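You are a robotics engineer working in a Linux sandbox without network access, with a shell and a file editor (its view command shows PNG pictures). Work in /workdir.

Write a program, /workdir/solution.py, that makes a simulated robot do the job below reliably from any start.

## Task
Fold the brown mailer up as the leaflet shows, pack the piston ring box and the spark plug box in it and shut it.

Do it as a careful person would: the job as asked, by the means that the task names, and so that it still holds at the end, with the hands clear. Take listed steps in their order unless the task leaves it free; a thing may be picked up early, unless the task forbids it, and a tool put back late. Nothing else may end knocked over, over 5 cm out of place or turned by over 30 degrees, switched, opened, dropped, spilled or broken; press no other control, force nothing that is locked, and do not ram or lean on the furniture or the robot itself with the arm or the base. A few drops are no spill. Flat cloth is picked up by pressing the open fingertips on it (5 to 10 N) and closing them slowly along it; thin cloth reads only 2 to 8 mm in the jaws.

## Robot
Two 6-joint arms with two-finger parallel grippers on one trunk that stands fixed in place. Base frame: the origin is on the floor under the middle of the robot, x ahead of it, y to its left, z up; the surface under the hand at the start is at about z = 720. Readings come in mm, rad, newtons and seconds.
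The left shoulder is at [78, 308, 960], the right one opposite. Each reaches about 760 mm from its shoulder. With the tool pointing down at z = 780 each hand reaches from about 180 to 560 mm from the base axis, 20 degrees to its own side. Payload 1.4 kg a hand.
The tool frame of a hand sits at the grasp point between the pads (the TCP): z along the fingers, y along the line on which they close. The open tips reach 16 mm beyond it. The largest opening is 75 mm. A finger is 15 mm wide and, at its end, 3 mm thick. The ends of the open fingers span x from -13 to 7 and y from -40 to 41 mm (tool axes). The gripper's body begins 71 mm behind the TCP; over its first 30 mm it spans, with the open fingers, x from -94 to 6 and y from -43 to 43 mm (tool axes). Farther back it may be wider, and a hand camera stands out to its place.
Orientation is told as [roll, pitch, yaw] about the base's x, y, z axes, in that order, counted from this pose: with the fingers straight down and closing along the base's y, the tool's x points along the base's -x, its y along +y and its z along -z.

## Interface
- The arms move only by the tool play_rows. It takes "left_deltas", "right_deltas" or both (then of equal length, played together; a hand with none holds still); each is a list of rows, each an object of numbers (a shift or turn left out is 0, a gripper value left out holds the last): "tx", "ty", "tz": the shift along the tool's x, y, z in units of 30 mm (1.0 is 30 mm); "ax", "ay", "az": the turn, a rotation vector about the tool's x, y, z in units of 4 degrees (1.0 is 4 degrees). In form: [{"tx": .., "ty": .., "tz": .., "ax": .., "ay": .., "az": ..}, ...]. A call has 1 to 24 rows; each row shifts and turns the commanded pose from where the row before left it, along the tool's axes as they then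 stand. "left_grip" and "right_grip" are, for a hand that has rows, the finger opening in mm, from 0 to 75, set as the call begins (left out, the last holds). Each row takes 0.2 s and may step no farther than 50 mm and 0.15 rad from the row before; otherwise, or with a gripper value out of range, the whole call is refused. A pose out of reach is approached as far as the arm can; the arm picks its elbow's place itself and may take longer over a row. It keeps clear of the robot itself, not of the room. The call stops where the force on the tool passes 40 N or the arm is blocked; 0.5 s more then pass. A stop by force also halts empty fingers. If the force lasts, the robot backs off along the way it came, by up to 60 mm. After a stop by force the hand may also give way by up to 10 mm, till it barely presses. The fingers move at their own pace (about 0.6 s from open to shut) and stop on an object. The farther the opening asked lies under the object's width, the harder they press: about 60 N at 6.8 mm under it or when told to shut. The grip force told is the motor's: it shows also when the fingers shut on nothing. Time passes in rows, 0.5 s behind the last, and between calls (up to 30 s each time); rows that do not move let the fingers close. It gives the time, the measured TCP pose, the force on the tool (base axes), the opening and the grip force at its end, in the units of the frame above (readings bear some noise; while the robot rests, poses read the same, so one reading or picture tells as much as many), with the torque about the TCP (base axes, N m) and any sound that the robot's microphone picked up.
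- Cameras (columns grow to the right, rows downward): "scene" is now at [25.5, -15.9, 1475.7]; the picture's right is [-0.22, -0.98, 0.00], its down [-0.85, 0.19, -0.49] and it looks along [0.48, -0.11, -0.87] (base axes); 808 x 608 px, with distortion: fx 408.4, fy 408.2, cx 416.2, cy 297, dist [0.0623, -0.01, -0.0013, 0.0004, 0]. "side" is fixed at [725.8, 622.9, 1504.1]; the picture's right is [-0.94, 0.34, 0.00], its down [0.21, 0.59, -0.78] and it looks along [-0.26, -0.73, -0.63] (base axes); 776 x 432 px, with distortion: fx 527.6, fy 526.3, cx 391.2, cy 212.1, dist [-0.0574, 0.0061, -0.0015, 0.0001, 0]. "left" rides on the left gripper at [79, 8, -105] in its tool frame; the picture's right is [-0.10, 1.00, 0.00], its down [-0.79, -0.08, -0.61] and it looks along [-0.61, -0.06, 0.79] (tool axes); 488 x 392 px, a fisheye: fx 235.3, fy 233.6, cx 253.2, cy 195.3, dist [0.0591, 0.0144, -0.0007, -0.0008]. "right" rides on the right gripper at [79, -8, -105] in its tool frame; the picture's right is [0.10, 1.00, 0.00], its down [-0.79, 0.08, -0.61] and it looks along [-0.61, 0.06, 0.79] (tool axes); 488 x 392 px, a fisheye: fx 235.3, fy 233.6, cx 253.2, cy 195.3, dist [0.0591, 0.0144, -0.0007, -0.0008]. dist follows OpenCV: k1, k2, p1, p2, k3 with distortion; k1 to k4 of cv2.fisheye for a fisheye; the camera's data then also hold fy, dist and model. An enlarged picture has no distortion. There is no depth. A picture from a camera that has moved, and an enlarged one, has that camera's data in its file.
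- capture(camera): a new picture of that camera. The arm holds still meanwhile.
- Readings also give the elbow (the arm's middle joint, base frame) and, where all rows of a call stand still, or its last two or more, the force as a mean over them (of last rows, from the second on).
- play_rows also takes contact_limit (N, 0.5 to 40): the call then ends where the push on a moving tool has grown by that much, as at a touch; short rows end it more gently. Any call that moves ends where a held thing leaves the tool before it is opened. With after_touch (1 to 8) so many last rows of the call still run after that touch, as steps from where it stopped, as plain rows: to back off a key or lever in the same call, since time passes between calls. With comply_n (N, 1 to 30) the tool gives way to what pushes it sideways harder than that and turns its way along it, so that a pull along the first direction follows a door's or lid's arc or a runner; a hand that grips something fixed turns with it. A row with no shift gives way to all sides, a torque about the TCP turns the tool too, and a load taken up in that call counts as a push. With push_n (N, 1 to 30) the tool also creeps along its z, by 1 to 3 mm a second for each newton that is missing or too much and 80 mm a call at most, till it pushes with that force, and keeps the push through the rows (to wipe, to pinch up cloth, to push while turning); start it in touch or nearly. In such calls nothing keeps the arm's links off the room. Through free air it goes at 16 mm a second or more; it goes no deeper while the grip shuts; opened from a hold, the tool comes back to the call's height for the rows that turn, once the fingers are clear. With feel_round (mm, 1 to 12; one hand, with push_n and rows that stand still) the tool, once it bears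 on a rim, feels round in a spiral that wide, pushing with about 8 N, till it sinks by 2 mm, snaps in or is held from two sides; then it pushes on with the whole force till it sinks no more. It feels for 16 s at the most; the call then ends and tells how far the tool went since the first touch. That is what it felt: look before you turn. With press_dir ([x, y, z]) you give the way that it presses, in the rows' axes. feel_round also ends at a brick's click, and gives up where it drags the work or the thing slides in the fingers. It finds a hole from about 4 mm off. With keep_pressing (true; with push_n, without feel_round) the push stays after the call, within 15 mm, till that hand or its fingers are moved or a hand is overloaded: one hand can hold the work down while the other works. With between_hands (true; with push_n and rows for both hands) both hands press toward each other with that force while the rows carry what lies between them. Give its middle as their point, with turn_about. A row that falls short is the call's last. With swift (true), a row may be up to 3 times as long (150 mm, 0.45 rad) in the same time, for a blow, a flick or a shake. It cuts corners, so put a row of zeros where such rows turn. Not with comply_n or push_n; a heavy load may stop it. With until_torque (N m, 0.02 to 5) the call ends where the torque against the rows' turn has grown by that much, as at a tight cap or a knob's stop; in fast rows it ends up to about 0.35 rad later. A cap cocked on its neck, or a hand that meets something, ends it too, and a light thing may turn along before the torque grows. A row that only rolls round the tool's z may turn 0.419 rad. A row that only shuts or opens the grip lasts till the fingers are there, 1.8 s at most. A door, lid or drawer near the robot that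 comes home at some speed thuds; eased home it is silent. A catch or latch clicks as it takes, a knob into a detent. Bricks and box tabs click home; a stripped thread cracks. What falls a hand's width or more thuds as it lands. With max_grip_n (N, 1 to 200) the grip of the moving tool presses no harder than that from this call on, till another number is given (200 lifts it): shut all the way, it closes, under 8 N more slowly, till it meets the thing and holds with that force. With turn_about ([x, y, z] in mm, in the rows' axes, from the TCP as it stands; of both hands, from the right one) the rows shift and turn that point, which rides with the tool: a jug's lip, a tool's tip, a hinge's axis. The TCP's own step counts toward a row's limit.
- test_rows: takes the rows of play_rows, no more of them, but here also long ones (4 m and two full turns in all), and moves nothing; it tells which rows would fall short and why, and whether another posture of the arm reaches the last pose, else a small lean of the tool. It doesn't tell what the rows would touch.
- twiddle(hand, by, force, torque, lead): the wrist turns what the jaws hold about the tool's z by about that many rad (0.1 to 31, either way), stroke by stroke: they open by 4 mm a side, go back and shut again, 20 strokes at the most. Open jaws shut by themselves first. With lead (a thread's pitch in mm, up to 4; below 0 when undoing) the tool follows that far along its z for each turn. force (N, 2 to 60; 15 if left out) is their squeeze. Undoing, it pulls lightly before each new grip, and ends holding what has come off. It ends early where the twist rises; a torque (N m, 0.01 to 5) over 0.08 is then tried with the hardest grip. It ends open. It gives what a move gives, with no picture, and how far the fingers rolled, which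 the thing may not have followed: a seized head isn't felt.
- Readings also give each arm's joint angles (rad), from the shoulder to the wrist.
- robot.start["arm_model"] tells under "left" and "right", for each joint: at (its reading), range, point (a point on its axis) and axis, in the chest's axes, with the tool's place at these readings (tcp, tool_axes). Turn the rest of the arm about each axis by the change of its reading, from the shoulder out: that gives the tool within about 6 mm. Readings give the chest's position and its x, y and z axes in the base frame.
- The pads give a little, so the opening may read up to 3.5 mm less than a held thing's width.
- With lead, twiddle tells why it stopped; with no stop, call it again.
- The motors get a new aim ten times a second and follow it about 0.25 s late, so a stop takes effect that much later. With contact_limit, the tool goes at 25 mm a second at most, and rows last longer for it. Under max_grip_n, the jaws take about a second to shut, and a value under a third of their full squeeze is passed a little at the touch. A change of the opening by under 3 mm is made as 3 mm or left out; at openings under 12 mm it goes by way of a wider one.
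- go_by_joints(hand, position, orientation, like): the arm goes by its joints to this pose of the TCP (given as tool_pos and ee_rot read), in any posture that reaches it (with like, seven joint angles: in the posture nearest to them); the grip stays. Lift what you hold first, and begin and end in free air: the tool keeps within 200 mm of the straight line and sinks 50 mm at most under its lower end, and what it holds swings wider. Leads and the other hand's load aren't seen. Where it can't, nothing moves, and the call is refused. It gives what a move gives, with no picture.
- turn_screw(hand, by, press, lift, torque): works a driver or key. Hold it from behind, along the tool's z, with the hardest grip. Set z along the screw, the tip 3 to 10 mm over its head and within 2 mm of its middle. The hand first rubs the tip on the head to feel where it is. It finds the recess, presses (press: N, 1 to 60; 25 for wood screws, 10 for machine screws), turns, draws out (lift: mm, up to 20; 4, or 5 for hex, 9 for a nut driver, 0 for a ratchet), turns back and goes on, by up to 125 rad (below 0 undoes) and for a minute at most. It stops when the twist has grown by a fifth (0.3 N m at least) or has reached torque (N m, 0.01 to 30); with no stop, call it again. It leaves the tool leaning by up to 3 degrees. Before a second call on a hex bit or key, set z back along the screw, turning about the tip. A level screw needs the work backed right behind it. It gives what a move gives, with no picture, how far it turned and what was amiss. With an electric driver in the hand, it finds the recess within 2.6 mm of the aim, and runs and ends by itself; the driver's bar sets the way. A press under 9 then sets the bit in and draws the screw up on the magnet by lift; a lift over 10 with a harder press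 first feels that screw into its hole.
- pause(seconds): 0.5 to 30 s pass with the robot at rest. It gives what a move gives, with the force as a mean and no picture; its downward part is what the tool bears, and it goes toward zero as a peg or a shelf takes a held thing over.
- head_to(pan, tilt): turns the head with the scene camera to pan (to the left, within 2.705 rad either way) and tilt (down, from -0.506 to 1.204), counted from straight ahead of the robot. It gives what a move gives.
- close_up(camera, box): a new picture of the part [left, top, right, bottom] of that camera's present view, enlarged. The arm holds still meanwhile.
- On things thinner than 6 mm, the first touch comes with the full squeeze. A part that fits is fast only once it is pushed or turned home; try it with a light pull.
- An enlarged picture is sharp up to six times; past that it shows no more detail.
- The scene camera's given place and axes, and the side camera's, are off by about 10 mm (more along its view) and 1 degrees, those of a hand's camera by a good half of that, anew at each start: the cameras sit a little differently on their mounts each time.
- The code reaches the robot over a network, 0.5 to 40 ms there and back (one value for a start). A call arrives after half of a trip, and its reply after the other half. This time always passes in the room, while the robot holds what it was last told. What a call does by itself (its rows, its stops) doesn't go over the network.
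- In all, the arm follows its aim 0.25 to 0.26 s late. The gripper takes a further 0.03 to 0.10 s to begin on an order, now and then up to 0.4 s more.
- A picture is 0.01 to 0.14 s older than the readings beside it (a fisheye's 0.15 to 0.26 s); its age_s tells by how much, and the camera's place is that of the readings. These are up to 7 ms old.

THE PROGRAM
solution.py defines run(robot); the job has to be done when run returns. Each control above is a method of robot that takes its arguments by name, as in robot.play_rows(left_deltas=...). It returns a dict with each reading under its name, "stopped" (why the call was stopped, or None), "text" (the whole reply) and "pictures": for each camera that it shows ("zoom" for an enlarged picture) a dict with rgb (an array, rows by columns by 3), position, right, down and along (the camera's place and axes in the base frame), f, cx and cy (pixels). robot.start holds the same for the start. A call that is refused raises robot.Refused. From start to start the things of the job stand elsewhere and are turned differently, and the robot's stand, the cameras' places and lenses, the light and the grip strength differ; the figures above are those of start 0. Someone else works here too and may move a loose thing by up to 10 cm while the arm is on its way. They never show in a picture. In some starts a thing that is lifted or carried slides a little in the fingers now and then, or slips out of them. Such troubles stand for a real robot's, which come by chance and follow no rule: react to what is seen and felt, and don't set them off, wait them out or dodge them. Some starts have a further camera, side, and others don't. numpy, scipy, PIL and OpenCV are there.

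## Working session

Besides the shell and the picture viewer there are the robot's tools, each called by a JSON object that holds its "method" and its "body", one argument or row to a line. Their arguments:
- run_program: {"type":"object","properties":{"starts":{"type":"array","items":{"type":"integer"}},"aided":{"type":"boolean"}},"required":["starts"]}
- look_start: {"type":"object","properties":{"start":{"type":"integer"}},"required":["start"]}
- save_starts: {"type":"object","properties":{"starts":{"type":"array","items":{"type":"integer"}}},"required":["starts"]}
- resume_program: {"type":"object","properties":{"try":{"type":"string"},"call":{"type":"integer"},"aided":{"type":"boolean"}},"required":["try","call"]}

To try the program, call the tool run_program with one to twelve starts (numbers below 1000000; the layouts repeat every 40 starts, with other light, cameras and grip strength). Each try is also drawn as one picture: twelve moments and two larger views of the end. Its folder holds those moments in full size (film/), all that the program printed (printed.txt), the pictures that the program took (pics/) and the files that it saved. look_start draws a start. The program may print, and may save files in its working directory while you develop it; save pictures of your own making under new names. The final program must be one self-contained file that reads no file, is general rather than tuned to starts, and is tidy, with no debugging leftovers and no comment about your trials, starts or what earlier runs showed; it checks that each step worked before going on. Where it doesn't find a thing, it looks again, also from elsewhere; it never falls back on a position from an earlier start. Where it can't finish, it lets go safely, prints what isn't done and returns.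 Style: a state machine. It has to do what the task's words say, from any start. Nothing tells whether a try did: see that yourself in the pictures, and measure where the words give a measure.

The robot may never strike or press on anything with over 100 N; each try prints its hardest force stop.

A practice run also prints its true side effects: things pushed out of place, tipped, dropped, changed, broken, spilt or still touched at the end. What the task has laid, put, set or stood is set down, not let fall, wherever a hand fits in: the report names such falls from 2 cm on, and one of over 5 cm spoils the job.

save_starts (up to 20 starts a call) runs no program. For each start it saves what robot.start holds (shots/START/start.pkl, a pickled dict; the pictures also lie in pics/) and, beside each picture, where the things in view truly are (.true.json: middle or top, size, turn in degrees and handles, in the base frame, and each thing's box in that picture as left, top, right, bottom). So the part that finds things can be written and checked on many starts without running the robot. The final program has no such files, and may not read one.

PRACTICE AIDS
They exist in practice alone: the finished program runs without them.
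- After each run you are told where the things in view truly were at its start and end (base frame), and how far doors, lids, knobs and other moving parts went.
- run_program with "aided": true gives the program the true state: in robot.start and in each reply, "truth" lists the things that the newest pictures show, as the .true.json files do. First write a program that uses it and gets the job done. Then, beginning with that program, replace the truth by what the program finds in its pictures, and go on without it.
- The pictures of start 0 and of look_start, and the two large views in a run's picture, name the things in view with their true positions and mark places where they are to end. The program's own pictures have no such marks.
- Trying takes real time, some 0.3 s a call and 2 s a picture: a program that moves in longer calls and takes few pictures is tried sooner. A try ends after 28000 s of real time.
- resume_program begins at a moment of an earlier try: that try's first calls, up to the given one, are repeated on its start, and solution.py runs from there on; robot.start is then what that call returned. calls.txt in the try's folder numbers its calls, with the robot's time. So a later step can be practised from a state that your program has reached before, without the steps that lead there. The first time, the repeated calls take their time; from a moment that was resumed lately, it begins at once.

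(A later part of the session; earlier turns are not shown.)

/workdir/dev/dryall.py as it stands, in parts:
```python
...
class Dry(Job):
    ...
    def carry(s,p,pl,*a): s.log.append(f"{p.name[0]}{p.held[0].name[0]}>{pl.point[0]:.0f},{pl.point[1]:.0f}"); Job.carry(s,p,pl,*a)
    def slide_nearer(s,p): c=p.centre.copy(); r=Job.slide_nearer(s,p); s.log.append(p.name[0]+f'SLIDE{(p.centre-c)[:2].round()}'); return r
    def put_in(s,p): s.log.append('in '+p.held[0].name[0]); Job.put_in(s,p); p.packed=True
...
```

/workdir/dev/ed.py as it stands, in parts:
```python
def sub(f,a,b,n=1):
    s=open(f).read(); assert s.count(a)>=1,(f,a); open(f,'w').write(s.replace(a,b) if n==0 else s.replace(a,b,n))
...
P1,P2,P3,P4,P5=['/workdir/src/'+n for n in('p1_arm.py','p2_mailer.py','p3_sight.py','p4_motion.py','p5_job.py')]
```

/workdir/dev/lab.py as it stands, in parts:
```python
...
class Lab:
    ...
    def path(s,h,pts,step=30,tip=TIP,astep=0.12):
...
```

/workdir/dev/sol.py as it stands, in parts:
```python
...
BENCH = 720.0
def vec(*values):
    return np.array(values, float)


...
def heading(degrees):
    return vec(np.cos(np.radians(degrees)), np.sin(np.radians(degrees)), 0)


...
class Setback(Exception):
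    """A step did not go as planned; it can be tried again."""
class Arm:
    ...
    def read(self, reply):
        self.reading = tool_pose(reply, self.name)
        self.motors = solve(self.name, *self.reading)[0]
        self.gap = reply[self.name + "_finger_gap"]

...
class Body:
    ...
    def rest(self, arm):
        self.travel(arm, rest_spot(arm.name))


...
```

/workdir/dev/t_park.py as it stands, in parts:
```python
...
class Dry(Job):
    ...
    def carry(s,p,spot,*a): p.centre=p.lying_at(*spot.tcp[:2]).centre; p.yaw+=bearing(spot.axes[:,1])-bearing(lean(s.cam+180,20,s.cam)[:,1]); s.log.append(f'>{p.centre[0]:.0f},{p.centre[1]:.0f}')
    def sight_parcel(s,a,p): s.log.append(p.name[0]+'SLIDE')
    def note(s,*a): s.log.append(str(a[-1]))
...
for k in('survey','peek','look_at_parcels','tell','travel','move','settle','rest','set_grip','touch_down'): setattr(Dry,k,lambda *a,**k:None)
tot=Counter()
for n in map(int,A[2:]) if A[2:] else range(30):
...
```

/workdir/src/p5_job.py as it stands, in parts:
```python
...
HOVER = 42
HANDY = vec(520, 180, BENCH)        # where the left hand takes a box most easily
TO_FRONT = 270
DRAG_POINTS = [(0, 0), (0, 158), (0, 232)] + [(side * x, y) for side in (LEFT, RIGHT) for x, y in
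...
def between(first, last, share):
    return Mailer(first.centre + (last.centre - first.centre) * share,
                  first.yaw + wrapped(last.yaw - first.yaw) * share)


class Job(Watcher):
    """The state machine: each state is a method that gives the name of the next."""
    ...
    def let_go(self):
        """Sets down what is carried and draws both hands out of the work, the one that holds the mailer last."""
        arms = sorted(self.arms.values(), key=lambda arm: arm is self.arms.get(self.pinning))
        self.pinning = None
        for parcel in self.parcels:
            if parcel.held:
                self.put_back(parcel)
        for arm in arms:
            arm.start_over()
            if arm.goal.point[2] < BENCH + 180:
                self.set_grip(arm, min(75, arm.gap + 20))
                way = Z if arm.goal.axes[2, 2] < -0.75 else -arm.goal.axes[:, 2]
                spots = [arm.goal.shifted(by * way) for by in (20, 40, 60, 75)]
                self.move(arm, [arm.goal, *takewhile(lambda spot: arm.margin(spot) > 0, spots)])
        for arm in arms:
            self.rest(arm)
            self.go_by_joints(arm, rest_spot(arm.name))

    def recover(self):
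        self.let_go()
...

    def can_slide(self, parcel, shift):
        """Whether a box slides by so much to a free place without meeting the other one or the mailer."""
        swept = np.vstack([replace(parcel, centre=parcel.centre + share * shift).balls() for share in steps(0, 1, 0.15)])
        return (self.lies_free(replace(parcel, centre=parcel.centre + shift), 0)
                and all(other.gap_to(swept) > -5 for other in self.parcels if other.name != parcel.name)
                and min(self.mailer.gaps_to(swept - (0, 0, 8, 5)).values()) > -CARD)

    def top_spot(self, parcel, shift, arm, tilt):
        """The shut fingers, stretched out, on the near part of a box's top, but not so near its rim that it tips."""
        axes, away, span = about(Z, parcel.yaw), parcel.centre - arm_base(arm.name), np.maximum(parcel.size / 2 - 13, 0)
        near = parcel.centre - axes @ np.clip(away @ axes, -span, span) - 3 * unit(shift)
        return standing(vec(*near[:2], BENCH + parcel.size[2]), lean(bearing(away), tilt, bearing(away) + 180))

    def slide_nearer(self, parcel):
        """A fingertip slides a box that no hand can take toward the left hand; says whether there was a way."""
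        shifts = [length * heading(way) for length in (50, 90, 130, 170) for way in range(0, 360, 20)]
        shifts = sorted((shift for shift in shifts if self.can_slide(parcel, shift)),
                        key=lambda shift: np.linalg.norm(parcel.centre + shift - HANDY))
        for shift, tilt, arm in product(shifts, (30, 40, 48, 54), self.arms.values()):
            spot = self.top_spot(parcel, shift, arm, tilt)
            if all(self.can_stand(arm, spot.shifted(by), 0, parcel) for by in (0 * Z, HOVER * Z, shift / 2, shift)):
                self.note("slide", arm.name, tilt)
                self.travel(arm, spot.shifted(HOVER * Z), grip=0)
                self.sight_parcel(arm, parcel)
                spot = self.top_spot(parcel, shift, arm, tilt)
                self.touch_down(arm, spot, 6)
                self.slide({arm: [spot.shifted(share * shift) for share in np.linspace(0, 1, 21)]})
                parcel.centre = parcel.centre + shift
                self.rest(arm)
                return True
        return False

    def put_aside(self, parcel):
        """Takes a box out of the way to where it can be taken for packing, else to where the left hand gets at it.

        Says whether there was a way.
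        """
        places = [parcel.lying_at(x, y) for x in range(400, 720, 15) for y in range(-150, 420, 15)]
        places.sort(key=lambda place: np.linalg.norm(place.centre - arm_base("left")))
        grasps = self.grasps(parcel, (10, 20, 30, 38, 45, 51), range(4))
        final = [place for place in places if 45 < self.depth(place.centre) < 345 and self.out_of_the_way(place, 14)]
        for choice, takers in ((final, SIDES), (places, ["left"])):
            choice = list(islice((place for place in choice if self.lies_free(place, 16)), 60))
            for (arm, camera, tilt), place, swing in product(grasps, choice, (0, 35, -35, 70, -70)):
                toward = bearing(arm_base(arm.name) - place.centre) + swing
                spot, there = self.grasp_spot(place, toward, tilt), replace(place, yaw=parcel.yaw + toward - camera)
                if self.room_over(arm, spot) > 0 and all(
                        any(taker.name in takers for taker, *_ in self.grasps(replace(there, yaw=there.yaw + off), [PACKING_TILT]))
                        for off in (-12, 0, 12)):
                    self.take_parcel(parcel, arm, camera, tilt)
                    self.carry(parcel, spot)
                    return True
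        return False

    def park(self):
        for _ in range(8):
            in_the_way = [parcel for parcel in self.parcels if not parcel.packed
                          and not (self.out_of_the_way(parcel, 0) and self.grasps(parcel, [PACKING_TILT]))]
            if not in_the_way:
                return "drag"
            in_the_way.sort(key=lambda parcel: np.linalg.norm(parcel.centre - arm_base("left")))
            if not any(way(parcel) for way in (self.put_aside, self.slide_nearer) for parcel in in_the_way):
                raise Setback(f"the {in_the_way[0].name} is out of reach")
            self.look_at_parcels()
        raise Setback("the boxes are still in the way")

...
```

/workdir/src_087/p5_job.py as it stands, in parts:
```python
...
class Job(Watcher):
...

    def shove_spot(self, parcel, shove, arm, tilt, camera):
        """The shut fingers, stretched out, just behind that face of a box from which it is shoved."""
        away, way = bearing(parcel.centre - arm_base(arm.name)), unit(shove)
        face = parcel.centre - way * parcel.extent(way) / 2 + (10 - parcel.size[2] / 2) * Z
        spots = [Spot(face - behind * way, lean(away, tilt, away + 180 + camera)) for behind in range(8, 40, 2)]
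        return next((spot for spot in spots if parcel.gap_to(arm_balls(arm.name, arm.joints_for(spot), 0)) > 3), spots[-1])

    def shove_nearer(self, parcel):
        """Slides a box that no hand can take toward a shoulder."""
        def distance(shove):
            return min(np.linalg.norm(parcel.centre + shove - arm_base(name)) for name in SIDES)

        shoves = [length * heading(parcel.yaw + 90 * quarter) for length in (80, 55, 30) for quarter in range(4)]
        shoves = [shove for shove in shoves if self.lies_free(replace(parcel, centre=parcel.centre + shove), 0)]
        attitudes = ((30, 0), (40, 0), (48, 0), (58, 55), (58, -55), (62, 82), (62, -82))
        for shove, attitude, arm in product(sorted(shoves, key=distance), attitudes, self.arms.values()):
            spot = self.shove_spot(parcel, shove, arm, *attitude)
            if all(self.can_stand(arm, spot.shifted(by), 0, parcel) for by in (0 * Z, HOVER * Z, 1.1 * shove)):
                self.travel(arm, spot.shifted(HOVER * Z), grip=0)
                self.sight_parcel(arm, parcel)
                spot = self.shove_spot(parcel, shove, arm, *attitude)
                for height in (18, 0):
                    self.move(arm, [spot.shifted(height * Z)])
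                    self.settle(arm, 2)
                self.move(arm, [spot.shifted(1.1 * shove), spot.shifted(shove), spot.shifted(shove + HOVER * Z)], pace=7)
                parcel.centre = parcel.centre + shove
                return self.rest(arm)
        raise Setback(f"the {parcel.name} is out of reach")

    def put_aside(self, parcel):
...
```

```bash
cd /workdir; python3 - <<'EOF'
import sys; sys.path.insert(0,'dev')
from ed import *
old=open('src_087/p5_job.py').read(); sh=old[old.index("    def shove_spot(self"):old.index("    def put_aside(self")]
sh=sh.replace('''toward a shoulder."""''','''toward a shoulder; says whether there was a way."""').''').replace("""').""","").replace("""                return self.rest(arm)
        raise Setback(f"the {parcel.name} is out of reach")
""","""                self.rest(arm)
                return True
        return False
""")
sub(P5,"    def put_aside(self",sh+"    def put_aside(self")
sub(P5,"(30, 40, 48, 54)","(30, 40)")
sub(P5,"(self.put_aside, self.slide_nearer)","(self.put_aside, self.slide_nearer, self.shove_nearer)")
sub(P5,"vec(*near[:2], BENCH + parcel.size[2])","near + parcel.size[2] / 2 * Z")
sub('dev/t_park.py',"tot=Counter()","if os.environ.get('NOSLIDE'): Dry.slide_nearer=lambda s,p:False\ntot=Counter()")
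sub('dev/t_park.py',"    def sight_parcel(s,a,p): s.log.append(p.name[0]+'SLIDE')","    def sight_parcel(s,a,p): s.log.append(p.name[0]+sys._getframe(1).f_code.co_name[:5].upper()+a.name[0]+str(p.centre[:2].round()))")
EOF
cd dev; export OMP_NUM_THREADS=1; time (timeout 570 python3 t_park.py 8 0 $(seq 0 29) > /tmp/a.txt & NOSLIDE=1 timeout 570 python3 t_park.py 8 0 $(seq 0 29) > /tmp/b.txt; wait); cat /tmp/a.txt /tmp/b.txt | cut -c1-250
```

```text
3/1 s [646.  79.] d146 gap 81 other [723. -55.] pSHOVEr[723. -55.] pSHOVEl[690. -11.] pSHOVEr[708. -35.] pSHOVEl[690. -11.] pSHOVEr[708. -35.] pSHOVEl[690. -11.] pSHOVEr[708. -35.] pSHOVEl[690. -11.] | the boxes are still in the way 10s
3/2 p [743.  31.] d248 gap 100 other [560.  61.] sl >637,210 pSHOVEl[743.  31.] | the piston ring box is out of reach 3s
16/3 s [727.  26.] d356 gap 188 other [495. 162.] pl >637,300 | the spark plug box is out of reach 2s
20/5 s [723. -61.] d292 gap 173 other [519.  36.] pl >637,195 sSHOVEr[723. -61.] sSHOVEr[750. -76.] sSHOVEr[776. -91.] | the spark plug box is out of reach 5s
26/2 p [ 710. -134.] d346 gap 188 other [506.  18.] sl >637,211 pSHOVEr[ 710. -134.] pSHOVEr[ 716. -104.] pSHOVEr[ 710. -134.] pSHOVEr[ 716. -104.] pSHOVEr[ 710. -134.] pSHOVEr[ 716. -104.] pSHOVEr[ 710. -134.] | the boxes are still in the way 10s
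3/1 s [646.  79.] d146 gap 81 other [723. -55.] pSHOVEr[723. -55.] pSHOVEl[690. -11.] pSHOVEr[708. -35.] pSHOVEl[690. -11.] pSHOVEr[708. -35.] pSHOVEl[690. -11.] pSHOVEr[708. -35.] pSHOVEl[690. -11.] | the boxes are still in the way 8s
3/2 p [743.  31.] d248 gap 100 other [560.  61.] sl >637,210 pSHOVEl[743.  31.] | the piston ring box is out of reach 3s
16/3 s [727.  26.] d356 gap 188 other [495. 162.] pl >637,300 | the spark plug box is out of reach 2s
20/5 s [723. -61.] d292 gap 173 other [519.  36.] pl >637,195 sSHOVEr[723. -61.] sSHOVEr[750. -76.] sSHOVEr[776. -91.] | the spark plug box is out of reach 5s
26/2 p [ 710. -134.] d346 gap 188 other [506.  18.] sl >637,211 pSHOVEr[ 710. -134.] pSHOVEr[ 716. -104.] pSHOVEr[ 710. -134.] pSHOVEr[ 716. -104.] pSHOVEr[ 710. -134.] pSHOVEr[ 716. -104.] pSHOVEr[ 710. -134.] | the boxes are still in the way 8s
real	9m30.021s
user	18m33.406s
sys	0m0.812s
```

```bash
cd /workdir; python3 - <<'EOF'
import sys; sys.path.insert(0,'dev')
from ed import *
between(P5,"    def can_slide(self","    def shove_spot","")
sub(P5,"(self.put_aside, self.slide_nearer, self.shove_nearer)","(self.put_aside, self.shove_nearer)")
sub(P5,"HANDY = vec(520, 180, BENCH)        # where the left hand takes a box most easily\n","")
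sub(P5,"""        shoves = [length * heading(parcel.yaw + 90 * quarter) for length in (80, 55, 30) for quarter in range(4)]
""","""        shoves = [length * heading(parcel.yaw + 90 * quarter + askew)
                  for length, quarter, askew in product((80, 55, 30), range(4), (0, 18, -18))]
""")
sub('dev/dryall.py',"def slide_nearer(s,p): c=p.centre.copy(); r=Job.slide_nearer(s,p)","def shove_nearer(s,p): c=p.centre.copy(); r=Job.shove_nearer(s,p)")
sub('dev/t_park.py',"if os.environ.get('NOSLIDE'): Dry.slide_nearer=lambda s,p:False\n","")
EOF
sed -n '/def shove_spot/,/def drag_spots/p' src/p5_job.py; cd dev; export OMP_NUM_THREADS=1; time (timeout 570 python3 t_park.py 6 0 3 16 0 -v > /tmp/a.txt & timeout 570 python3 t_park.py 6 0 20 26 2 -v > /tmp/b.txt; wait); cat /tmp/a.txt /tmp/b.txt | grep "SHOVE\|box" | cut -c1-250
```

```text
    def shove_spot(self, parcel, shove, arm, tilt, camera):
        """The shut fingers, stretched out, just behind that face of a box from which it is shoved."""
        away, way = bearing(parcel.centre - arm_base(arm.name)), unit(shove)
        face = parcel.centre - way * parcel.extent(way) / 2 + (10 - parcel.size[2] / 2) * Z
        spots = [Spot(face - behind * way, lean(away, tilt, away + 180 + camera)) for behind in range(8, 40, 2)]
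        return next((spot for spot in spots if parcel.gap_to(arm_balls(arm.name, arm.joints_for(spot), 0)) > 3), spots[-1])

    def shove_nearer(self, parcel):
        """Slides a box that no hand can take toward a shoulder; says whether there was a way."""
        def distance(shove):
            return min(np.linalg.norm(parcel.centre + shove - arm_base(name)) for name in SIDES)

        shoves = [length * heading(parcel.yaw + 90 * quarter + askew)
                  for length, quarter, askew in product((80, 55, 30), range(4), (0, 18, -18))]
        shoves = [shove for shove in shoves if self.lies_free(replace(parcel, centre=parcel.centre + shove), 0)]
        attitudes = ((30, 0), (40, 0), (48, 0), (58, 55), (58, -55), (62, 82), (62, -82))
        for shove, attitude, arm in product(sorted(shoves, key=distance), attitudes, self.arms.values()):
            spot = self.shove_spot(parcel, shove, arm, *attitude)
            if all(self.can_stand(arm, spot.shifted(by), 0, parcel) for by in (0 * Z, HOVER * Z, 1.1 * shove)):
                self.travel(arm, spot.shifted(HOVER * Z), grip=0)
                self.sight_parcel(arm, parcel)
                spot = self.shove_spot(parcel, shove, arm, *attitude)
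                for height in (18, 0):
                    self.move(arm, [spot.shifted(height * Z)])
                    self.settle(arm, 2)
                self.move(arm, [spot.shifted(1.1 * shove), spot.shifted(shove), spot.shifted(shove + HOVER * Z)], pace=7)
                parcel.centre = parcel.centre + shove
                self.rest(arm)
                return True
        return False

    def put_aside(self, parcel):
        """Takes a box out of the way to where it can be taken for packing, else to where the left hand gets at it.

        Says whether there was a way.
        """
        places = [parcel.lying_at(x, y) for x in range(400, 720, 15) for y in range(-150, 420, 15)]
        places.sort(key=lambda place: np.linalg.norm(place.centre - arm_base("left")))
        grasps = self.grasps(parcel, (10, 20, 30, 38, 45, 51), range(4))
        final = [place for place in places if 45 < self.depth(place.centre) < 345 and self.out_of_the_way(place, 14)]
        for choice, takers in ((final, SIDES), (places, ["left"])):
            choice = list(islice((place for place in choice if self.lies_free(place, 16)), 60))
            for (arm, camera, tilt), place, swing in product(grasps, choice, (0, 35, -35, 70, -70)):
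                toward = bearing(arm_base(arm.name) - place.centre) + swing
                spot, there = self.grasp_spot(place, toward, tilt), replace(place, yaw=parcel.yaw + toward - camera)
                if self.room_over(arm, spot) > 0 and all(
                        any(taker.name in takers for taker, *_ in self.grasps(replace(there, yaw=there.yaw + off), [PACKING_TILT]))
                        for off in (-12, 0, 12)):
                    self.take_parcel(parcel, arm, camera, tilt)
                    self.carry(parcel, spot)
                    return True
        return False

    def park(self):
        for _ in range(8):
            in_the_way = [parcel for parcel in self.parcels if not parcel.packed
                          and not (self.out_of_the_way(parcel, 0) and self.grasps(parcel, [PACKING_TILT]))]
            if not in_the_way:
                return "drag"
            in_the_way.sort(key=lambda parcel: np.linalg.norm(parcel.centre - arm_base("left")))
            if not any(way(parcel) for way in (self.put_aside, self.shove_nearer) for parcel in in_the_way):
                raise Setback(f"the {in_the_way[0].name} is out of reach")
            self.look_at_parcels()
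        raise Setback("the boxes are still in the way")

    def drag_spots(self, arm, point, swing, poses):
3/0 p [723. -55.] d295 gap 69 other [560.  61.] sl >637,210 pSHOVEr[723. -55.] pSHOVEr[675.   9.] pr >502,73 pl >637,121 | ok 7s
3/1 s [646.  79.] d146 gap 81 other [723. -55.] pSHOVEr[723. -55.] pSHOVEl[690. -11.] pr >502,73 pl >637,210 | ok 10s
3/2 p [743.  31.] d248 gap 100 other [560.  61.] sl >637,210 pSHOVEl[743.  31.] pSHOVEl[760.  56.] | the piston ring box is out of reach 10s
3/3 s [603. 104.] d98 gap 128 other [723. -55.] sl >637,210 pSHOVEr[723. -55.] pSHOVEr[675.   9.] pr >502,73 pl >637,121 | ok 7s
3/5 s [530.  97.] d51 gap 169 other [723. -55.] sl >637,210 pSHOVEr[723. -55.] pSHOVEr[675.   9.] pr >502,73 pl >637,121 | ok 6s
16/0 p [495. 162.] d96 gap 101 other [677.  36.] pl >637,300 sSHOVEl[677.  36.] sl >637,196 | ok 4s
16/2 p [551. 202.] d107 gap 135 other [677.  36.] pl >637,300 sSHOVEl[677.  36.] sl >637,196 | ok 3s
16/3 s [727.  26.] d356 gap 188 other [495. 162.] pl >637,300 sSHOVEl[727.  26.] sSHOVEl[746. 104.] sSHOVEl[741. 184.] sl >637,196 | ok 6s
16/4 p [543. 132.] d151 gap 84 other [677.  36.] pl >637,300 sSHOVEl[677.  36.] sl >637,196 | ok 3s
0/0 p [573. -90.] d275 gap 140 other [645.  56.] pl >636,300 sSHOVEl[645.  56.] sl >637,196 | ok 5s
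0/2 p [581.  -1.] d217 gap 13 other [645.  56.] pl >637,300 sSHOVEl[645.  56.] sl >637,196 | ok 4s
0/4 p [640. -93.] d325 gap 74 other [645.  56.] pr >398,57 pl >637,300 sSHOVEl[645.  56.] sl >637,196 | ok 6s
0/5 s [695.  43.] d268 gap 101 other [573. -90.] pl >636,300 sSHOVEl[695.  43.] sSHOVEl[615.  45.] sl >637,196 | ok 6s
Counter({('ok', 'far'): 15, ('ok', 'near'): 2, ('the piston ring box is out of reach', 'far'): 1})
20/5 s [723. -61.] d292 gap 173 other [519.  36.] pl >637,195 sSHOVEr[723. -61.] sSHOVEr[669.  -3.] sr >517,73 sl >637,76 | ok 5s
26/2 p [ 710. -134.] d346 gap 188 other [506.  18.] sl >637,211 pSHOVEr[ 710. -134.] pr >427,-2 pl >637,121 | ok 5s
2/0 p [416. 168.] d110 gap 135 other [618.  41.] pl >398,375 sSHOVEl[618.  41.] sl >502,404 | ok 2s
2/2 p [476. 128.] d170 gap 90 other [618.  41.] pl >398,375 sSHOVEl[618.  41.] sl >502,404 | ok 2s
2/3 s [645. -48.] d339 gap 234 other [416. 168.] pl >398,375 sSHOVEr[645. -48.] sSHOVEl[611.  25.] sl >502,404 | ok 2s
2/4 p [429.  89.] d123 gap 133 other [618.  41.] pl >398,375 sSHOVEl[618.  41.] sl >502,404 | ok 2s
2/5 s [643. -47.] d337 gap 232 other [416. 168.] pl >398,375 sSHOVEr[643. -47.] sSHOVEl[610.  25.] sl >502,404 | ok 2s
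real	1m34.762s
user	2m7.484s
sys	0m0.388s
```

```bash
cd /workdir; ls; ls src dev; wc -l src/*; cat dev/build.py
```

```text
__pycache__
dev
pics
runs
shots
solution.py
src
src_081
src_085
src_087
src_ctx11
src_ctx12
src_ctx13_start
src_ctx14_start
src_ctx15_start
start0
view
dev:
__pycache__
addstate.py
base.py
build.py
cal.py
cal2.py
cal3.py
chk.py
drift.py
dry.py
dry2.py
dryall.py
ed.py
edges.json
exp.py
exp_slide.py
fing.py
geo.py
kin.py
lab.py
lay.py
ld.py
lg.sh
mkedges.py
model.py
mont.py
mount.py
o_ear.py
o_ear2.py
opt.py
poses.py
rect.py
see.py
selfcol.pkl
selfcol.py
selfcol0.pkl
selffit.py
seq.py
sol.py
stiff.py
t1.py
t_arms.py
t_be.py
t_boxes.py
t_cal.py
t_far.py
t_fw.py
t_in.py
t_inhand.py
t_lp.py
t_parcel.py
t_park.py
t_rbe.py
t_rw.py
t_shovel.py
t_shut.py
t_yaw.py
tops.py
tr.sh
vis.py
wrap.py

src:
p1_arm.py
p2_mailer.py
p3_sight.py
p4_motion.py
p5_job.py
   310 src/p1_arm.py
   197 src/p2_mailer.py
   466 src/p3_sight.py
   401 src/p4_motion.py
   925 src/p5_job.py
  2299 total
"""build.py [final | aid [TRY CALL [STATE]]] [-s STOPSTATE] : concatenates src into solution.py"""
import sys,glob,json
a=sys.argv[1:]; opts={}
while len(a)>1 and a[-2].startswith('--'): opts[a[-2][2:]]=a[-1]; a=a[:-2]
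code=''.join(open(f).read() for f in sorted(glob.glob('/workdir/src/p*.py')))
open('/workdir/dev/sol.py','w').write(code)
if a and a[0]=='final': code=''.join(l for l in code.splitlines(True) if not l.strip().startswith(('self.tell(','self.peek(','self.note(')))
if a and a[0]!='final':
    opts.update(mode=a[0],src=a[1] if len(a)>1 else None,call=int(a[2]) if len(a)>2 else None,state=a[3] if len(a)>3 else None)
    code+=f"\nOPTS={opts!r}\n"+open('/workdir/dev/wrap.py').read()
if a: open('/workdir/solution.py','w').write(code)
```

```bash
cd /workdir; python3 dev/build.py final; python3 -m pyflakes solution.py 2>&1 | head; cat src/p5_job.py | sed -n 1,480p
```

```text
python3.13: No module named pyflakes
# ------------------------------------------------------------------ the job

STAGES = ("back_wall", "front_wall", "left_ears", "right_ears", "right_side", "left_side", "pack",
          "tuck_flap", "first_wing", "second_wing", "shut")
PATIENCE = 5            # setbacks that a stage may have
WORK_YAW = -90
HOVER = 42
TO_FRONT = 270
DRAG_POINTS = [(0, 0), (0, 158), (0, 232)] + [(side * x, y) for side in (LEFT, RIGHT) for x, y in
                                              ((180, 0), (115, 0), (102, -77), (102, 77), (97, 163))]
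RAISED = {"back wall": 18, "front wall": 25}        # from these angles on the fingers get behind a wall
SETTING_TIME = 12
PACKING_TILT = 38
HELD_FRONT = 87.5
FOLD_DEPTH, FOLD_SLANT = 36, 24
FLAP_END, FORK_GAP, ROLL_GAP = 207.8, 40, 52


@dataclass
class Stroke:
    """How the left hand pushes a panel round; the right hand does it mirrored.

    A row gives the hinge's angle, the moment it takes (N mm), the point of the blank that is touched,
    and the hand's lean there. `give` is how far the hinge itself yields along Y, in mm for each newton;
    `gain` is by which share the push grows for each mm that the hand lags.
    """
    rows: tuple
    face: int = 1
    give: float = 0.0
    gain: float = 0.0

    def spot(self, side, hinge, angles, effort=0.0, off=0.0):
        keys, *columns = np.transpose(self.rows)
        moment, x, y, toward, tilt, camera = (np.interp(angles[hinge], keys, column) for column in columns)
        point = vec(-side * x, y, 0)
        lever = np.linalg.norm(np.cross(point - PANELS[hinge].pivot, PANELS[hinge].axis))
        axes = lean(toward, tilt, camera) if side == LEFT else lean(180 - toward, tilt, 180 - camera)
        spot = against(angles, point[:2], axes, effort * moment / lever, off, self.face)
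        return replace(spot, point=spot.point + self.give * spot.force * Y)


BACK_WALL = Stroke(((20, 120, -52, 222, 35, 55, 305), (60, 120, -52, 222, 25, 62, 295), (100, 150, -52, 222, 17, 64, 287),
                    (122, 150, -52, 170, 10, 52, 280), (131, 150, -45, 100, 0, 32, 272), (140, 375, -45, 98, 0, 22, 270)))
LID_BACK = Stroke(((62, 0, -20, 232, 65, 50, 245),), face=-1)
FRONT_WALL = Stroke(((40, 160, 20, -78, 52, 31, 199), (85, 160, 20, -94, 34, 43, 217), (120, 160, 20, -94, 31, 39, 234),
                     (152, 160, 20, -94, 48, 33, 238)))
FRONT_EAR = Stroke(((0, 36, -118, -78, 0, 32, 290), (75, 36, -118, -78, 25, 27, 270), (152, 36, -118, -78, 20, 20, 270)))
BACK_EAR = Stroke(((-20, 36, -118, 78, 0, 62, 232), (20, 36, -118, 78, 9, 60, 242), (75, 36, -118, 78, 44, 55, 243),
                   (152, 36, -118, 78, 82, 36, 271)))
FLAT_EAR = Stroke(((0, 30, -118, -68, 200, 8, 270),), face=-1)
TUCK_FLAP = Stroke(((0, 400, -15, 254, 4, 60, 267), (25, 270, -15, 254, 5, 52, 268), (45, 170, -15, 253, 5, 45, 269),
                    (90, 120, -15, 249, 22, 32, 249), (122, 110, -15, 248, 40, 30, 244)), give=1.5, gain=0.04)
LID_WING = Stroke(((0, 60, -116, 163, 0, 51, 221), (50, 60, -116, 163, 21, 49, 227), (100, 60, -116, 163, 44, 55, 171),
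                   (153, 60, -116, 163, 84, 62, 143)))
LAST_WING = Stroke(((0, 60, -116, 163, 10, 55, 215), (50, 60, -116, 163, 25, 49, 212), (100, 60, -116, 163, 40, 52, 167),
                    (153, 60, -116, 163, 58, 63, 137)), give=3)


def across_side(side, inward, backward):
    """Fingers that close across a side wall, their tips tilted toward the middle and toward the lid."""
    return about(X, backward) @ lean(outward(-side), inward, TO_FRONT)


def side_angles(side, outer, top, inner):
    return {sided(side, "outer wall"): outer, sided(side, "wall top"): top, sided(side, "inner wall"): inner}


def outward(side):
    """The bearing of one side in the mailer's frame."""
    return 0 if side == RIGHT else 180


def shovel_spot(side, angle):
    """The shut fingers under a side flap, whose end lies on them."""
    tilt, backward, force = (np.interp(angle, (20, 45, 70, 92), values) for values in
                             ((43, 40, 30, 14), (21, 20, 20, 24), (0.3, 1, 1.2, 1.2)))
    axes = across_side(side, tilt, backward)
    place, panel = on_panel(sided(side, "inner wall"), side_angles(side, angle, 0, 0), side * FLAP_END, -24)
    return Spot(place, axes, force * panel[:, 2], pad(axes, 14, -side * X) - 22 * Z)


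def roll_spot(side, top):
    """The inner finger of the open hand behind the inner wall, to push it over the ears."""
    axes = across_side(side, np.interp(top, (0, 45, 90), (14, 8, 0)), 24)
    spot = against(side_angles(side, 91, top, 0), (side * 189, -18), axes, np.interp(top, (0, 25), (1.2, 2.8)))
    return replace(spot, tip=pad(axes, ROLL_GAP, -side * X))


def hold_spot(side, angles):
    """The hand astride the front wall, which it keeps a little short of upright to let the inner wall pass.

    Once the tuck flap is folded forward the hand leans more, to stay under it.
    """
    x, z, slant = (46, 34, 36) if angles["tuck flap"] < 30 else (38, 44, 50)
    return Spot(vec(side * x, -51.8, z), about(X, 90 - HELD_FRONT) @ lean(outward(-side), slant, outward(side)))


def astride_spot(side, x, z, down=0.0):
    return Spot(vec(side * x, np.interp(z, (10, 34), (-13, -18)), z), across_side(side, 0, 24), -down * Z)


def lid_hold_spot(side, x=66, z=86, slant=64):
    """The hand astride a flat wing, its tips on the lid and the rest of it clear of the tuck flap."""
    return Spot(vec(side * x, 51.5, z), lean(outward(-side), slant, outward(side)))


def fold_spot(side, lid, tuck, gap, down=0.0, closing=0.0):
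    """The open hand over the fold between lid and tuck flap, its front finger on the flap."""
    place, _ = on_panel("tuck flap", {"back wall": 90, "lid": lid, "tuck flap": tuck}, 0, 207 + FOLD_DEPTH, -CARD / 2)
    axes = about(X, max(0, lid + tuck / 2 - 90)) @ lean(outward(-side), FOLD_SLANT, outward(side))
    return Spot(place + 1.5 * Z, axes, down * axes[:, 2] - closing * about(X, lid)[:, 1], pad(axes, gap, -Y))


def lid_spot(side, lid, tilt, gap, closing):
    """The same hand with its back finger on the lid."""
    place, panel = on_panel("lid", {"back wall": 90, "lid": lid}, 0, 207 - FOLD_DEPTH, -CARD / 2)
    axes = about(X, tilt) @ lean(outward(-side), FOLD_SLANT, outward(side))
    return Spot(place + 1.5 * Z, axes, closing * panel[:, 2], pad(axes, gap, Y))


def pad(axes, gap, toward):
    """The end of the pad of that finger which lies toward a direction."""
    return TIP + Y * np.sign(axes[:, 1] @ toward) * gap / 2


def between(first, last, share):
    return Mailer(first.centre + (last.centre - first.centre) * share,
                  first.yaw + wrapped(last.yaw - first.yaw) * share)


class Job(Watcher):
    """The state machine: each state is a method that gives the name of the next."""

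    def __init__(self, robot):
        super().__init__(robot)
        self.parcels = [Parcel("piston ring box", vec(66, 55, 16), True, -19),
                        Parcel("spark plug box", vec(85, 24, 20), False, 34)]
        self.state, self.stage = "find", STAGES[0]
        self.target = None
        self.setbacks = Counter()

    def run(self):
        while self.state != "done":
            try:
                self.state = self.step()
            except (Setback, self.robot.Refused) as reason:
                print(f"Setback in {self.state}: {reason}")
                self.setbacks[self.stage] += 1
                if self.setbacks[self.stage] > PATIENCE:
                    return self.give_up()
                self.state = "recover"
        print("The mailer is folded, packed and shut.")

    def step(self):
        if self.state in STAGES:
            self.stage = self.state
            if not self.in_place():
                raise Setback("the mailer has wandered off")
        return getattr(self, self.state)()

    def let_go(self):
        """Sets down what is carried and draws both hands out of the work, the one that holds the mailer last."""
        arms = sorted(self.arms.values(), key=lambda arm: arm is self.arms.get(self.pinning))
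        self.pinning = None
        for parcel in self.parcels:
            if parcel.held:
                self.put_back(parcel)
        for arm in arms:
            arm.start_over()
            if arm.goal.point[2] < BENCH + 180:
                self.set_grip(arm, min(75, arm.gap + 20))
                way = Z if arm.goal.axes[2, 2] < -0.75 else -arm.goal.axes[:, 2]
                spots = [arm.goal.shifted(by * way) for by in (20, 40, 60, 75)]
                self.move(arm, [arm.goal, *takewhile(lambda spot: arm.margin(spot) > 0, spots)])
        for arm in arms:
            self.rest(arm)
            self.go_by_joints(arm, rest_spot(arm.name))

    def recover(self):
        self.let_go()
        if self.target is None:
            return "find"
        if not self.track_mailer():
            self.find_mailer()
        self.look_at_parcels()
        return "park"

    def give_up(self):
        print("Not done:", ", ".join(STAGES[STAGES.index(self.stage):]).replace("_", " "))
        try:
            self.let_go()
        except (Setback, self.robot.Refused) as reason:
            print(f"The hands are not clear: {reason}")

    # -------------------------------------------------------------- making room

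    def find(self):
        self.survey()
        places = [Mailer(vec(x, y, BENCH), WORK_YAW) for x in range(400, 470, 5) for y in range(-130, 45, 5)]
        places = [place for place in places if self.depth(place.to_base(FLOOR_CORNERS)).min() > 5]
        if not places:
            raise Setback("there is no room on the bench")
        self.target = min(places, key=lambda place: np.hypot(3 * (place.centre[0] - 400), place.centre[1] - 10)
                          + 3 * max(0, self.depth(place.centre) - 168))
        return "park"

    def grasp_spot(self, parcel, camera, tilt):
        """The hand across a box, its tips tilted away from the camera's side."""
        point = parcel.centre + (4 + 6 * np.sin(np.radians(tilt)) - parcel.size[2] / 2) * Z - heading(camera) * tilt / 6
        return Spot(point, lean(camera + 180, tilt, camera))

    def room_over(self, arm, spot):
        return min(self.room_at(arm, where, 75) for where in (spot, spot.shifted(HOVER * Z)))

    def can_stand(self, arm, spot, gap, parcel):
        """Whether a hand gets to a spot by a box without touching the other box or the mailer."""
        if self.room_at(arm, spot, gap) <= 0:
            return False
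        balls = arm_balls(arm.name, arm.joints_for(spot), gap)
        return (all(other.gap_to(balls) > 0 for other in self.parcels if other.name != parcel.name)
                and min(self.mailer.gaps_to(balls).values()) > -2 * CARD)

    def grasps(self, parcel, tilts, quarters=(0, 2)):
        """The ways to take a box, as (arm, camera bearing, tilt), the best first; odd quarters take it by its ends."""
        found = []
        for arm, quarter, tilt in product(self.arms.values(), quarters, tilts):
            spot = self.grasp_spot(parcel, parcel.yaw + 90 * quarter, tilt)
            room = self.room_over(arm, spot)
            if room > 0 and parcel.size[1 - quarter % 2] < 70 and self.can_stand(arm, spot, 75, parcel):
                found.append((room - abs(tilt - 20) / 200 - quarter % 2 * 0.3, arm, parcel.yaw + 90 * quarter, tilt))
        return [way[1:] for way in sorted(found, key=lambda way: -way[0])]

    def lies_free(self, parcel, spare):
        """Whether a box is well on the bench and clear of the other one and of the mailer."""
        ball = parcel.ball()
        return (30 + spare < self.depth(parcel.centre) < 360 - spare
                and all(other.gap_to(ball) > 2 * spare for other in self.parcels if other.name != parcel.name)
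                and min(self.mailer.gaps_to(ball).values()) > spare)

    def out_of_the_way(self, parcel, spare):
        """Whether a box leaves room for the mailer on its way to its place, and for the hands there."""
        (x, y, _), ball = self.target.from_base(parcel.centre), parcel.ball()
        return (max(y - 170, abs(x) - 295) > ball[0, 3] + spare
                and all(min(between(self.mailer, self.target, share).gaps_to(ball).values()) > 4 + spare
                        for share in np.linspace(0, 1, 5)))

    def take_parcel(self, parcel, arm, camera, tilt):
        self.travel(arm, self.grasp_spot(parcel, camera, tilt).shifted(HOVER * Z), grip=75)
        yaw = parcel.yaw
        self.sight_parcel(arm, parcel)
        spot = self.grasp_spot(parcel, camera + wrapped(parcel.yaw - yaw, 180), tilt)
        for height in (20, 0):
            self.move(arm, [spot.shifted(height * Z)])
            self.settle(arm, 2)
        self.set_grip(arm, 0, squeeze=14)
        self.tell(arm, "gripped")
        if abs(arm.gap - parcel.extent(spot.axes[:, 1])) > 8:
            raise Setback(f"the {parcel.name} is not in the fingers")
        parcel.held = arm, spot, arm.gap

    def is_held(self, parcel):
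        arm, _, gap = parcel.held
        return abs(arm.gap - gap) < 4

    def set_down(self, parcel, spot, opening):
        """Lowers a held box till it bears, takes the load off the hand and opens that."""
        arm, taken, _ = parcel.held
        self.move(arm, [replace(spot, force=-2 * Z)], pace=3)
        self.tell(arm, "down")
        if not self.is_held(parcel):
            raise Setback(f"the {parcel.name} has left the fingers")
        self.move(arm, [arm.spot()])
        self.set_grip(arm, opening)
        parcel.held, parcel.centre = None, parcel.lying_at(*spot.tcp[:2]).centre
        parcel.yaw += bearing(spot.axes[:, 1]) - bearing(taken.axes[:, 1])

    def carry(self, parcel, place, lift=HOVER):
        arm = parcel.held[0]
        self.move(arm, [arm.goal.shifted(lift * Z)], pace=20)
        self.travel(arm, place.shifted(HOVER * Z))
        self.move(arm, [place.shifted(6 * Z)])
        self.set_down(parcel, place, 75)
        self.move(arm, [place.shifted(HOVER * Z)])
        self.rest(arm)

    def put_back(self, parcel):
        """Returns a box that is still in the fingers to where it was taken from."""
        arm, spot, _ = parcel.held
        arm.start_over()
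        if self.is_held(parcel):
            near = np.linalg.norm((arm.goal.point - spot.point)[:2]) < 30
            self.carry(parcel, spot, max(0, BENCH + (20 if near else 110) - arm.goal.point[2]))
        parcel.held = None

    def shove_spot(self, parcel, shove, arm, tilt, camera):
        """The shut fingers, stretched out, just behind that face of a box from which it is shoved."""
        away, way = bearing(parcel.centre - arm_base(arm.name)), unit(shove)
        face = parcel.centre - way * parcel.extent(way) / 2 + (10 - parcel.size[2] / 2) * Z
        spots = [Spot(face - behind * way, lean(away, tilt, away + 180 + camera)) for behind in range(8, 40, 2)]
        return next((spot for spot in spots if parcel.gap_to(arm_balls(arm.name, arm.joints_for(spot), 0)) > 3), spots[-1])

    def shove_nearer(self, parcel):
        """Slides a box that no hand can take toward a shoulder; says whether there was a way."""
        def distance(shove):
            return min(np.linalg.norm(parcel.centre + shove - arm_base(name)) for name in SIDES)

        shoves = [length * heading(parcel.yaw + 90 * quarter + askew)
                  for length, quarter, askew in product((80, 55, 30), range(4), (0, 18, -18))]
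        shoves = [shove for shove in shoves if self.lies_free(replace(parcel, centre=parcel.centre + shove), 0)]
        attitudes = ((30, 0), (40, 0), (48, 0), (58, 55), (58, -55), (62, 82), (62, -82))
        for shove, attitude, arm in product(sorted(shoves, key=distance), attitudes, self.arms.values()):
            spot = self.shove_spot(parcel, shove, arm, *attitude)
            if all(self.can_stand(arm, spot.shifted(by), 0, parcel) for by in (0 * Z, HOVER * Z, 1.1 * shove)):
                self.travel(arm, spot.shifted(HOVER * Z), grip=0)
                self.sight_parcel(arm, parcel)
                spot = self.shove_spot(parcel, shove, arm, *attitude)
                for height in (18, 0):
                    self.move(arm, [spot.shifted(height * Z)])
                    self.settle(arm, 2)
                self.move(arm, [spot.shifted(1.1 * shove), spot.shifted(shove), spot.shifted(shove + HOVER * Z)], pace=7)
                parcel.centre = parcel.centre + shove
                self.rest(arm)
                return True
        return False

    def put_aside(self, parcel):
        """Takes a box out of the way to where it can be taken for packing, else to where the left hand gets at it.

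        Says whether there was a way.
        """
        places = [parcel.lying_at(x, y) for x in range(400, 720, 15) for y in range(-150, 420, 15)]
        places.sort(key=lambda place: np.linalg.norm(place.centre - arm_base("left")))
        grasps = self.grasps(parcel, (10, 20, 30, 38, 45, 51), range(4))
        final = [place for place in places if 45 < self.depth(place.centre) < 345 and self.out_of_the_way(place, 14)]
        for choice, takers in ((final, SIDES), (places, ["left"])):
            choice = list(islice((place for place in choice if self.lies_free(place, 16)), 60))
            for (arm, camera, tilt), place, swing in product(grasps, choice, (0, 35, -35, 70, -70)):
                toward = bearing(arm_base(arm.name) - place.centre) + swing
                spot, there = self.grasp_spot(place, toward, tilt), replace(place, yaw=parcel.yaw + toward - camera)
                if self.room_over(arm, spot) > 0 and all(
                        any(taker.name in takers for taker, *_ in self.grasps(replace(there, yaw=there.yaw + off), [PACKING_TILT]))
                        for off in (-12, 0, 12)):
                    self.take_parcel(parcel, arm, camera, tilt)
                    self.carry(parcel, spot)
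                    return True
        return False

    def park(self):
        for _ in range(8):
            in_the_way = [parcel for parcel in self.parcels if not parcel.packed
                          and not (self.out_of_the_way(parcel, 0) and self.grasps(parcel, [PACKING_TILT]))]
            if not in_the_way:
                return "drag"
            in_the_way.sort(key=lambda parcel: np.linalg.norm(parcel.centre - arm_base("left")))
            if not any(way(parcel) for way in (self.put_aside, self.shove_nearer) for parcel in in_the_way):
                raise Setback(f"the {in_the_way[0].name} is out of reach")
            self.look_at_parcels()
        raise Setback("the boxes are still in the way")

    def drag_spots(self, arm, point, swing, poses):
        """One fingertip on a point of the blank, for each of the blank's poses; the hand leans, to be soft."""
        spots = []
        for pose in poses:
            place = pose.to_base(vec(*point, CARD))
            away = bearing(place - arm_base(arm.name))
            spots.append(standing(place, lean(away + swing, 42, away + 180)))
        return spots

    def can_drag(self, point, poses):
        """Whether a fingertip on a point stays over the bench, and on flat card even if the blank follows only a third."""
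        flat = [index for index, (axes, _) in enumerate(panel_frames(self.mailer.angles).values()) if axes[2, 2] > 0.99]
        places = np.array([pose.to_base(vec(*point, 0)) for pose in poses])
        slipped = between(poses[0], poses[-1], 1 / 3).from_base(places[-1] + 6 * np.array([X, -X, Y, -Y]))
        return np.isin(panel_at(np.vstack([vec(*point, 0), slipped])), flat).all() and self.depth(places).min() > 12

    def drag_holds(self, poses):
        """How well both arms can slide the blank through the poses, and for each its point and swing."""
        points = [point for point in DRAG_POINTS if self.can_drag(point, poses)]
        choices = []
        for arm in self.arms.values():
            holds = []
            for point, swing in product(points, (-90, -45, 0, 45, 90)):
                spots = self.drag_spots(arm, point, swing, poses)
                balls = [arm_balls(arm.name, arm.joints_for(spot), 0) for spot in spots]
                room = min(self.room_at(arm, spot, 0) for spot in spots)
                holds.append((min(room, (min(self.mailer.gaps_to(balls[0]).values()) + 5) / 10), point, swing, balls))
            choices.append(sorted(holds, key=lambda hold: -hold[0])[:20])

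        def merit(pair):
            left, right = pair
            apart = min(gap_between(*balls) for balls in zip(left[3], right[3]))
            spread = np.linalg.norm(np.subtract(left[1], right[1]))
            return min(left[0], right[0], (apart - 40) / 100, (spread - 150) / 500) + spread / 5000

        best = max(product(*choices), key=merit, default=None)
        return (merit(best), [hold[1:3] for hold in best]) if best else (-np.inf, None)

    def slide(self, paths):
        """Fingertips that press on the blank carry it along their paths, and rise from it."""
        commands = {}
        for arm, spots in paths.items():
            pulls = [unit(new.point - old.point) * min(3.3, 1.1 * row + 1) for row, (old, new) in enumerate(zip(spots, spots[1:]))]
            commands[arm] = [arm.step_to(replace(spot, force=pull - 6 * Z)) for spot, pull in zip(spots, pulls + pulls[-1:])]
        self.play_together(commands)
        ends = {arm: arm.spot(arm.goal.tip).point * (1, 1, 0) + spots[-1].point * Z for arm, spots in paths.items()}
        self.play_together({arm: arm.follow([replace(arm.goal, point=end + up * Z, force=-down * Z)
                                             for up, down in ((0, 4), (8, 0), (30, 0))], 15) for arm, end in ends.items()})

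    def way_to_target(self, share=1.0):
        return [between(self.mailer, self.target, part) for part in np.linspace(0, share, 21)]

    def slide_flat(self):
        """Slides the blank as far toward its place as is safe in one go; gives the pose that it should get to."""
        legs = []
        for share in (1, 0.7, 0.5, 0.35, 0.2):
            poses = self.way_to_target(share)
            legs.append((*self.drag_holds(poses[::5]), poses))
            if legs[-1][0] > 0:
                break
        _, holds, poses = max(legs, key=lambda leg: leg[0])
        self.note("leg", [round(leg[0], 2) for leg in legs], holds)
        if holds is None:
            raise Setback("the mailer cannot be slid")
        paths = {arm: self.drag_spots(arm, *hold, poses) for arm, hold in zip(self.arms.values(), holds)}
        for arm, spots in paths.items():
            self.travel(arm, spots[0].shifted(HOVER * Z), grip=0)
            self.sight(arm)
        for arm, spots in paths.items():
            self.touch_down(arm, spots[0], 6)
        self.slide(paths)
        return poses[-1]

    def slide_by_wall(self):
        poses = self.way_to_target()
        paths = {side: [pose.placed(hold_spot(side, self.mailer.angles)) for pose in poses] for side in self.arms}
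        side = max(paths, key=lambda side: min(self.room_at(self.arms[side], spot, 36) for spot in paths[side][::5]))
        self.hold(side)
        self.move(self.arms[side], paths[side])
        self.unpin()
        return poses[-1]

    def in_place(self, within=36, turned=10):
        """Whether the mailer lies where the work is planned; once its lid is coming down it stays where it is."""
        return self.mailer.angles["lid"] > 40 or (np.linalg.norm(self.target.centre - self.mailer.centre) < within
                                                  and abs(wrapped(self.target.yaw - self.mailer.yaw)) < turned)

    def drag(self):
        """Slides the mailer to its place; one that is begun may stay a little off, unless its stage keeps failing."""
        lenient = self.mailer.angles["back wall"] > 8 and self.setbacks[self.stage] < 2
        for tries in range(10):
            if self.in_place(min(28, 12 + 2 * tries), min(7, 3 + tries / 2)) or lenient and self.in_place(30, 8):
                return self.stage
            pose = self.slide_flat() if self.mailer.angles["front wall"] < 70 else self.slide_by_wall()
            self.belief.expect(PLACE, (*pose.centre[:2], pose.yaw), (6, 6, 3))
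            self.adopt()
            for arm in self.arms.values():
                self.rest(arm)
            self.find_mailer()
        raise Setback("the mailer does not get to its place")

    # -------------------------------------------------------------- strokes

    def pin(self, side, spot, gap, force=16):
        """Holds the mailer down with one hand."""
        arm = self.arms[side]
        self.unpin()
        self.make_way(self.other(arm))
        self.travel(arm, self.mailer.placed(spot.shifted(-25 * spot.axes[:, 2])), grip=gap)
        self.sight(arm)
        self.touch_down(arm, self.mailer.placed(spot), force)
        self.tell(arm, "pin")
        self.pinning = side

    def make_way(self, arm):
        side = SIDES[arm.name]
        spot = self.mailer.placed(Spot(vec(-side * 215, -20, 150), lean(0, 0, 270 - side * 20)))
        self.travel(arm, spot if self.room_at(arm, spot, arm.gap) > 0 else rest_spot(arm.name))

    def unpin(self):
        if self.pinning:
```

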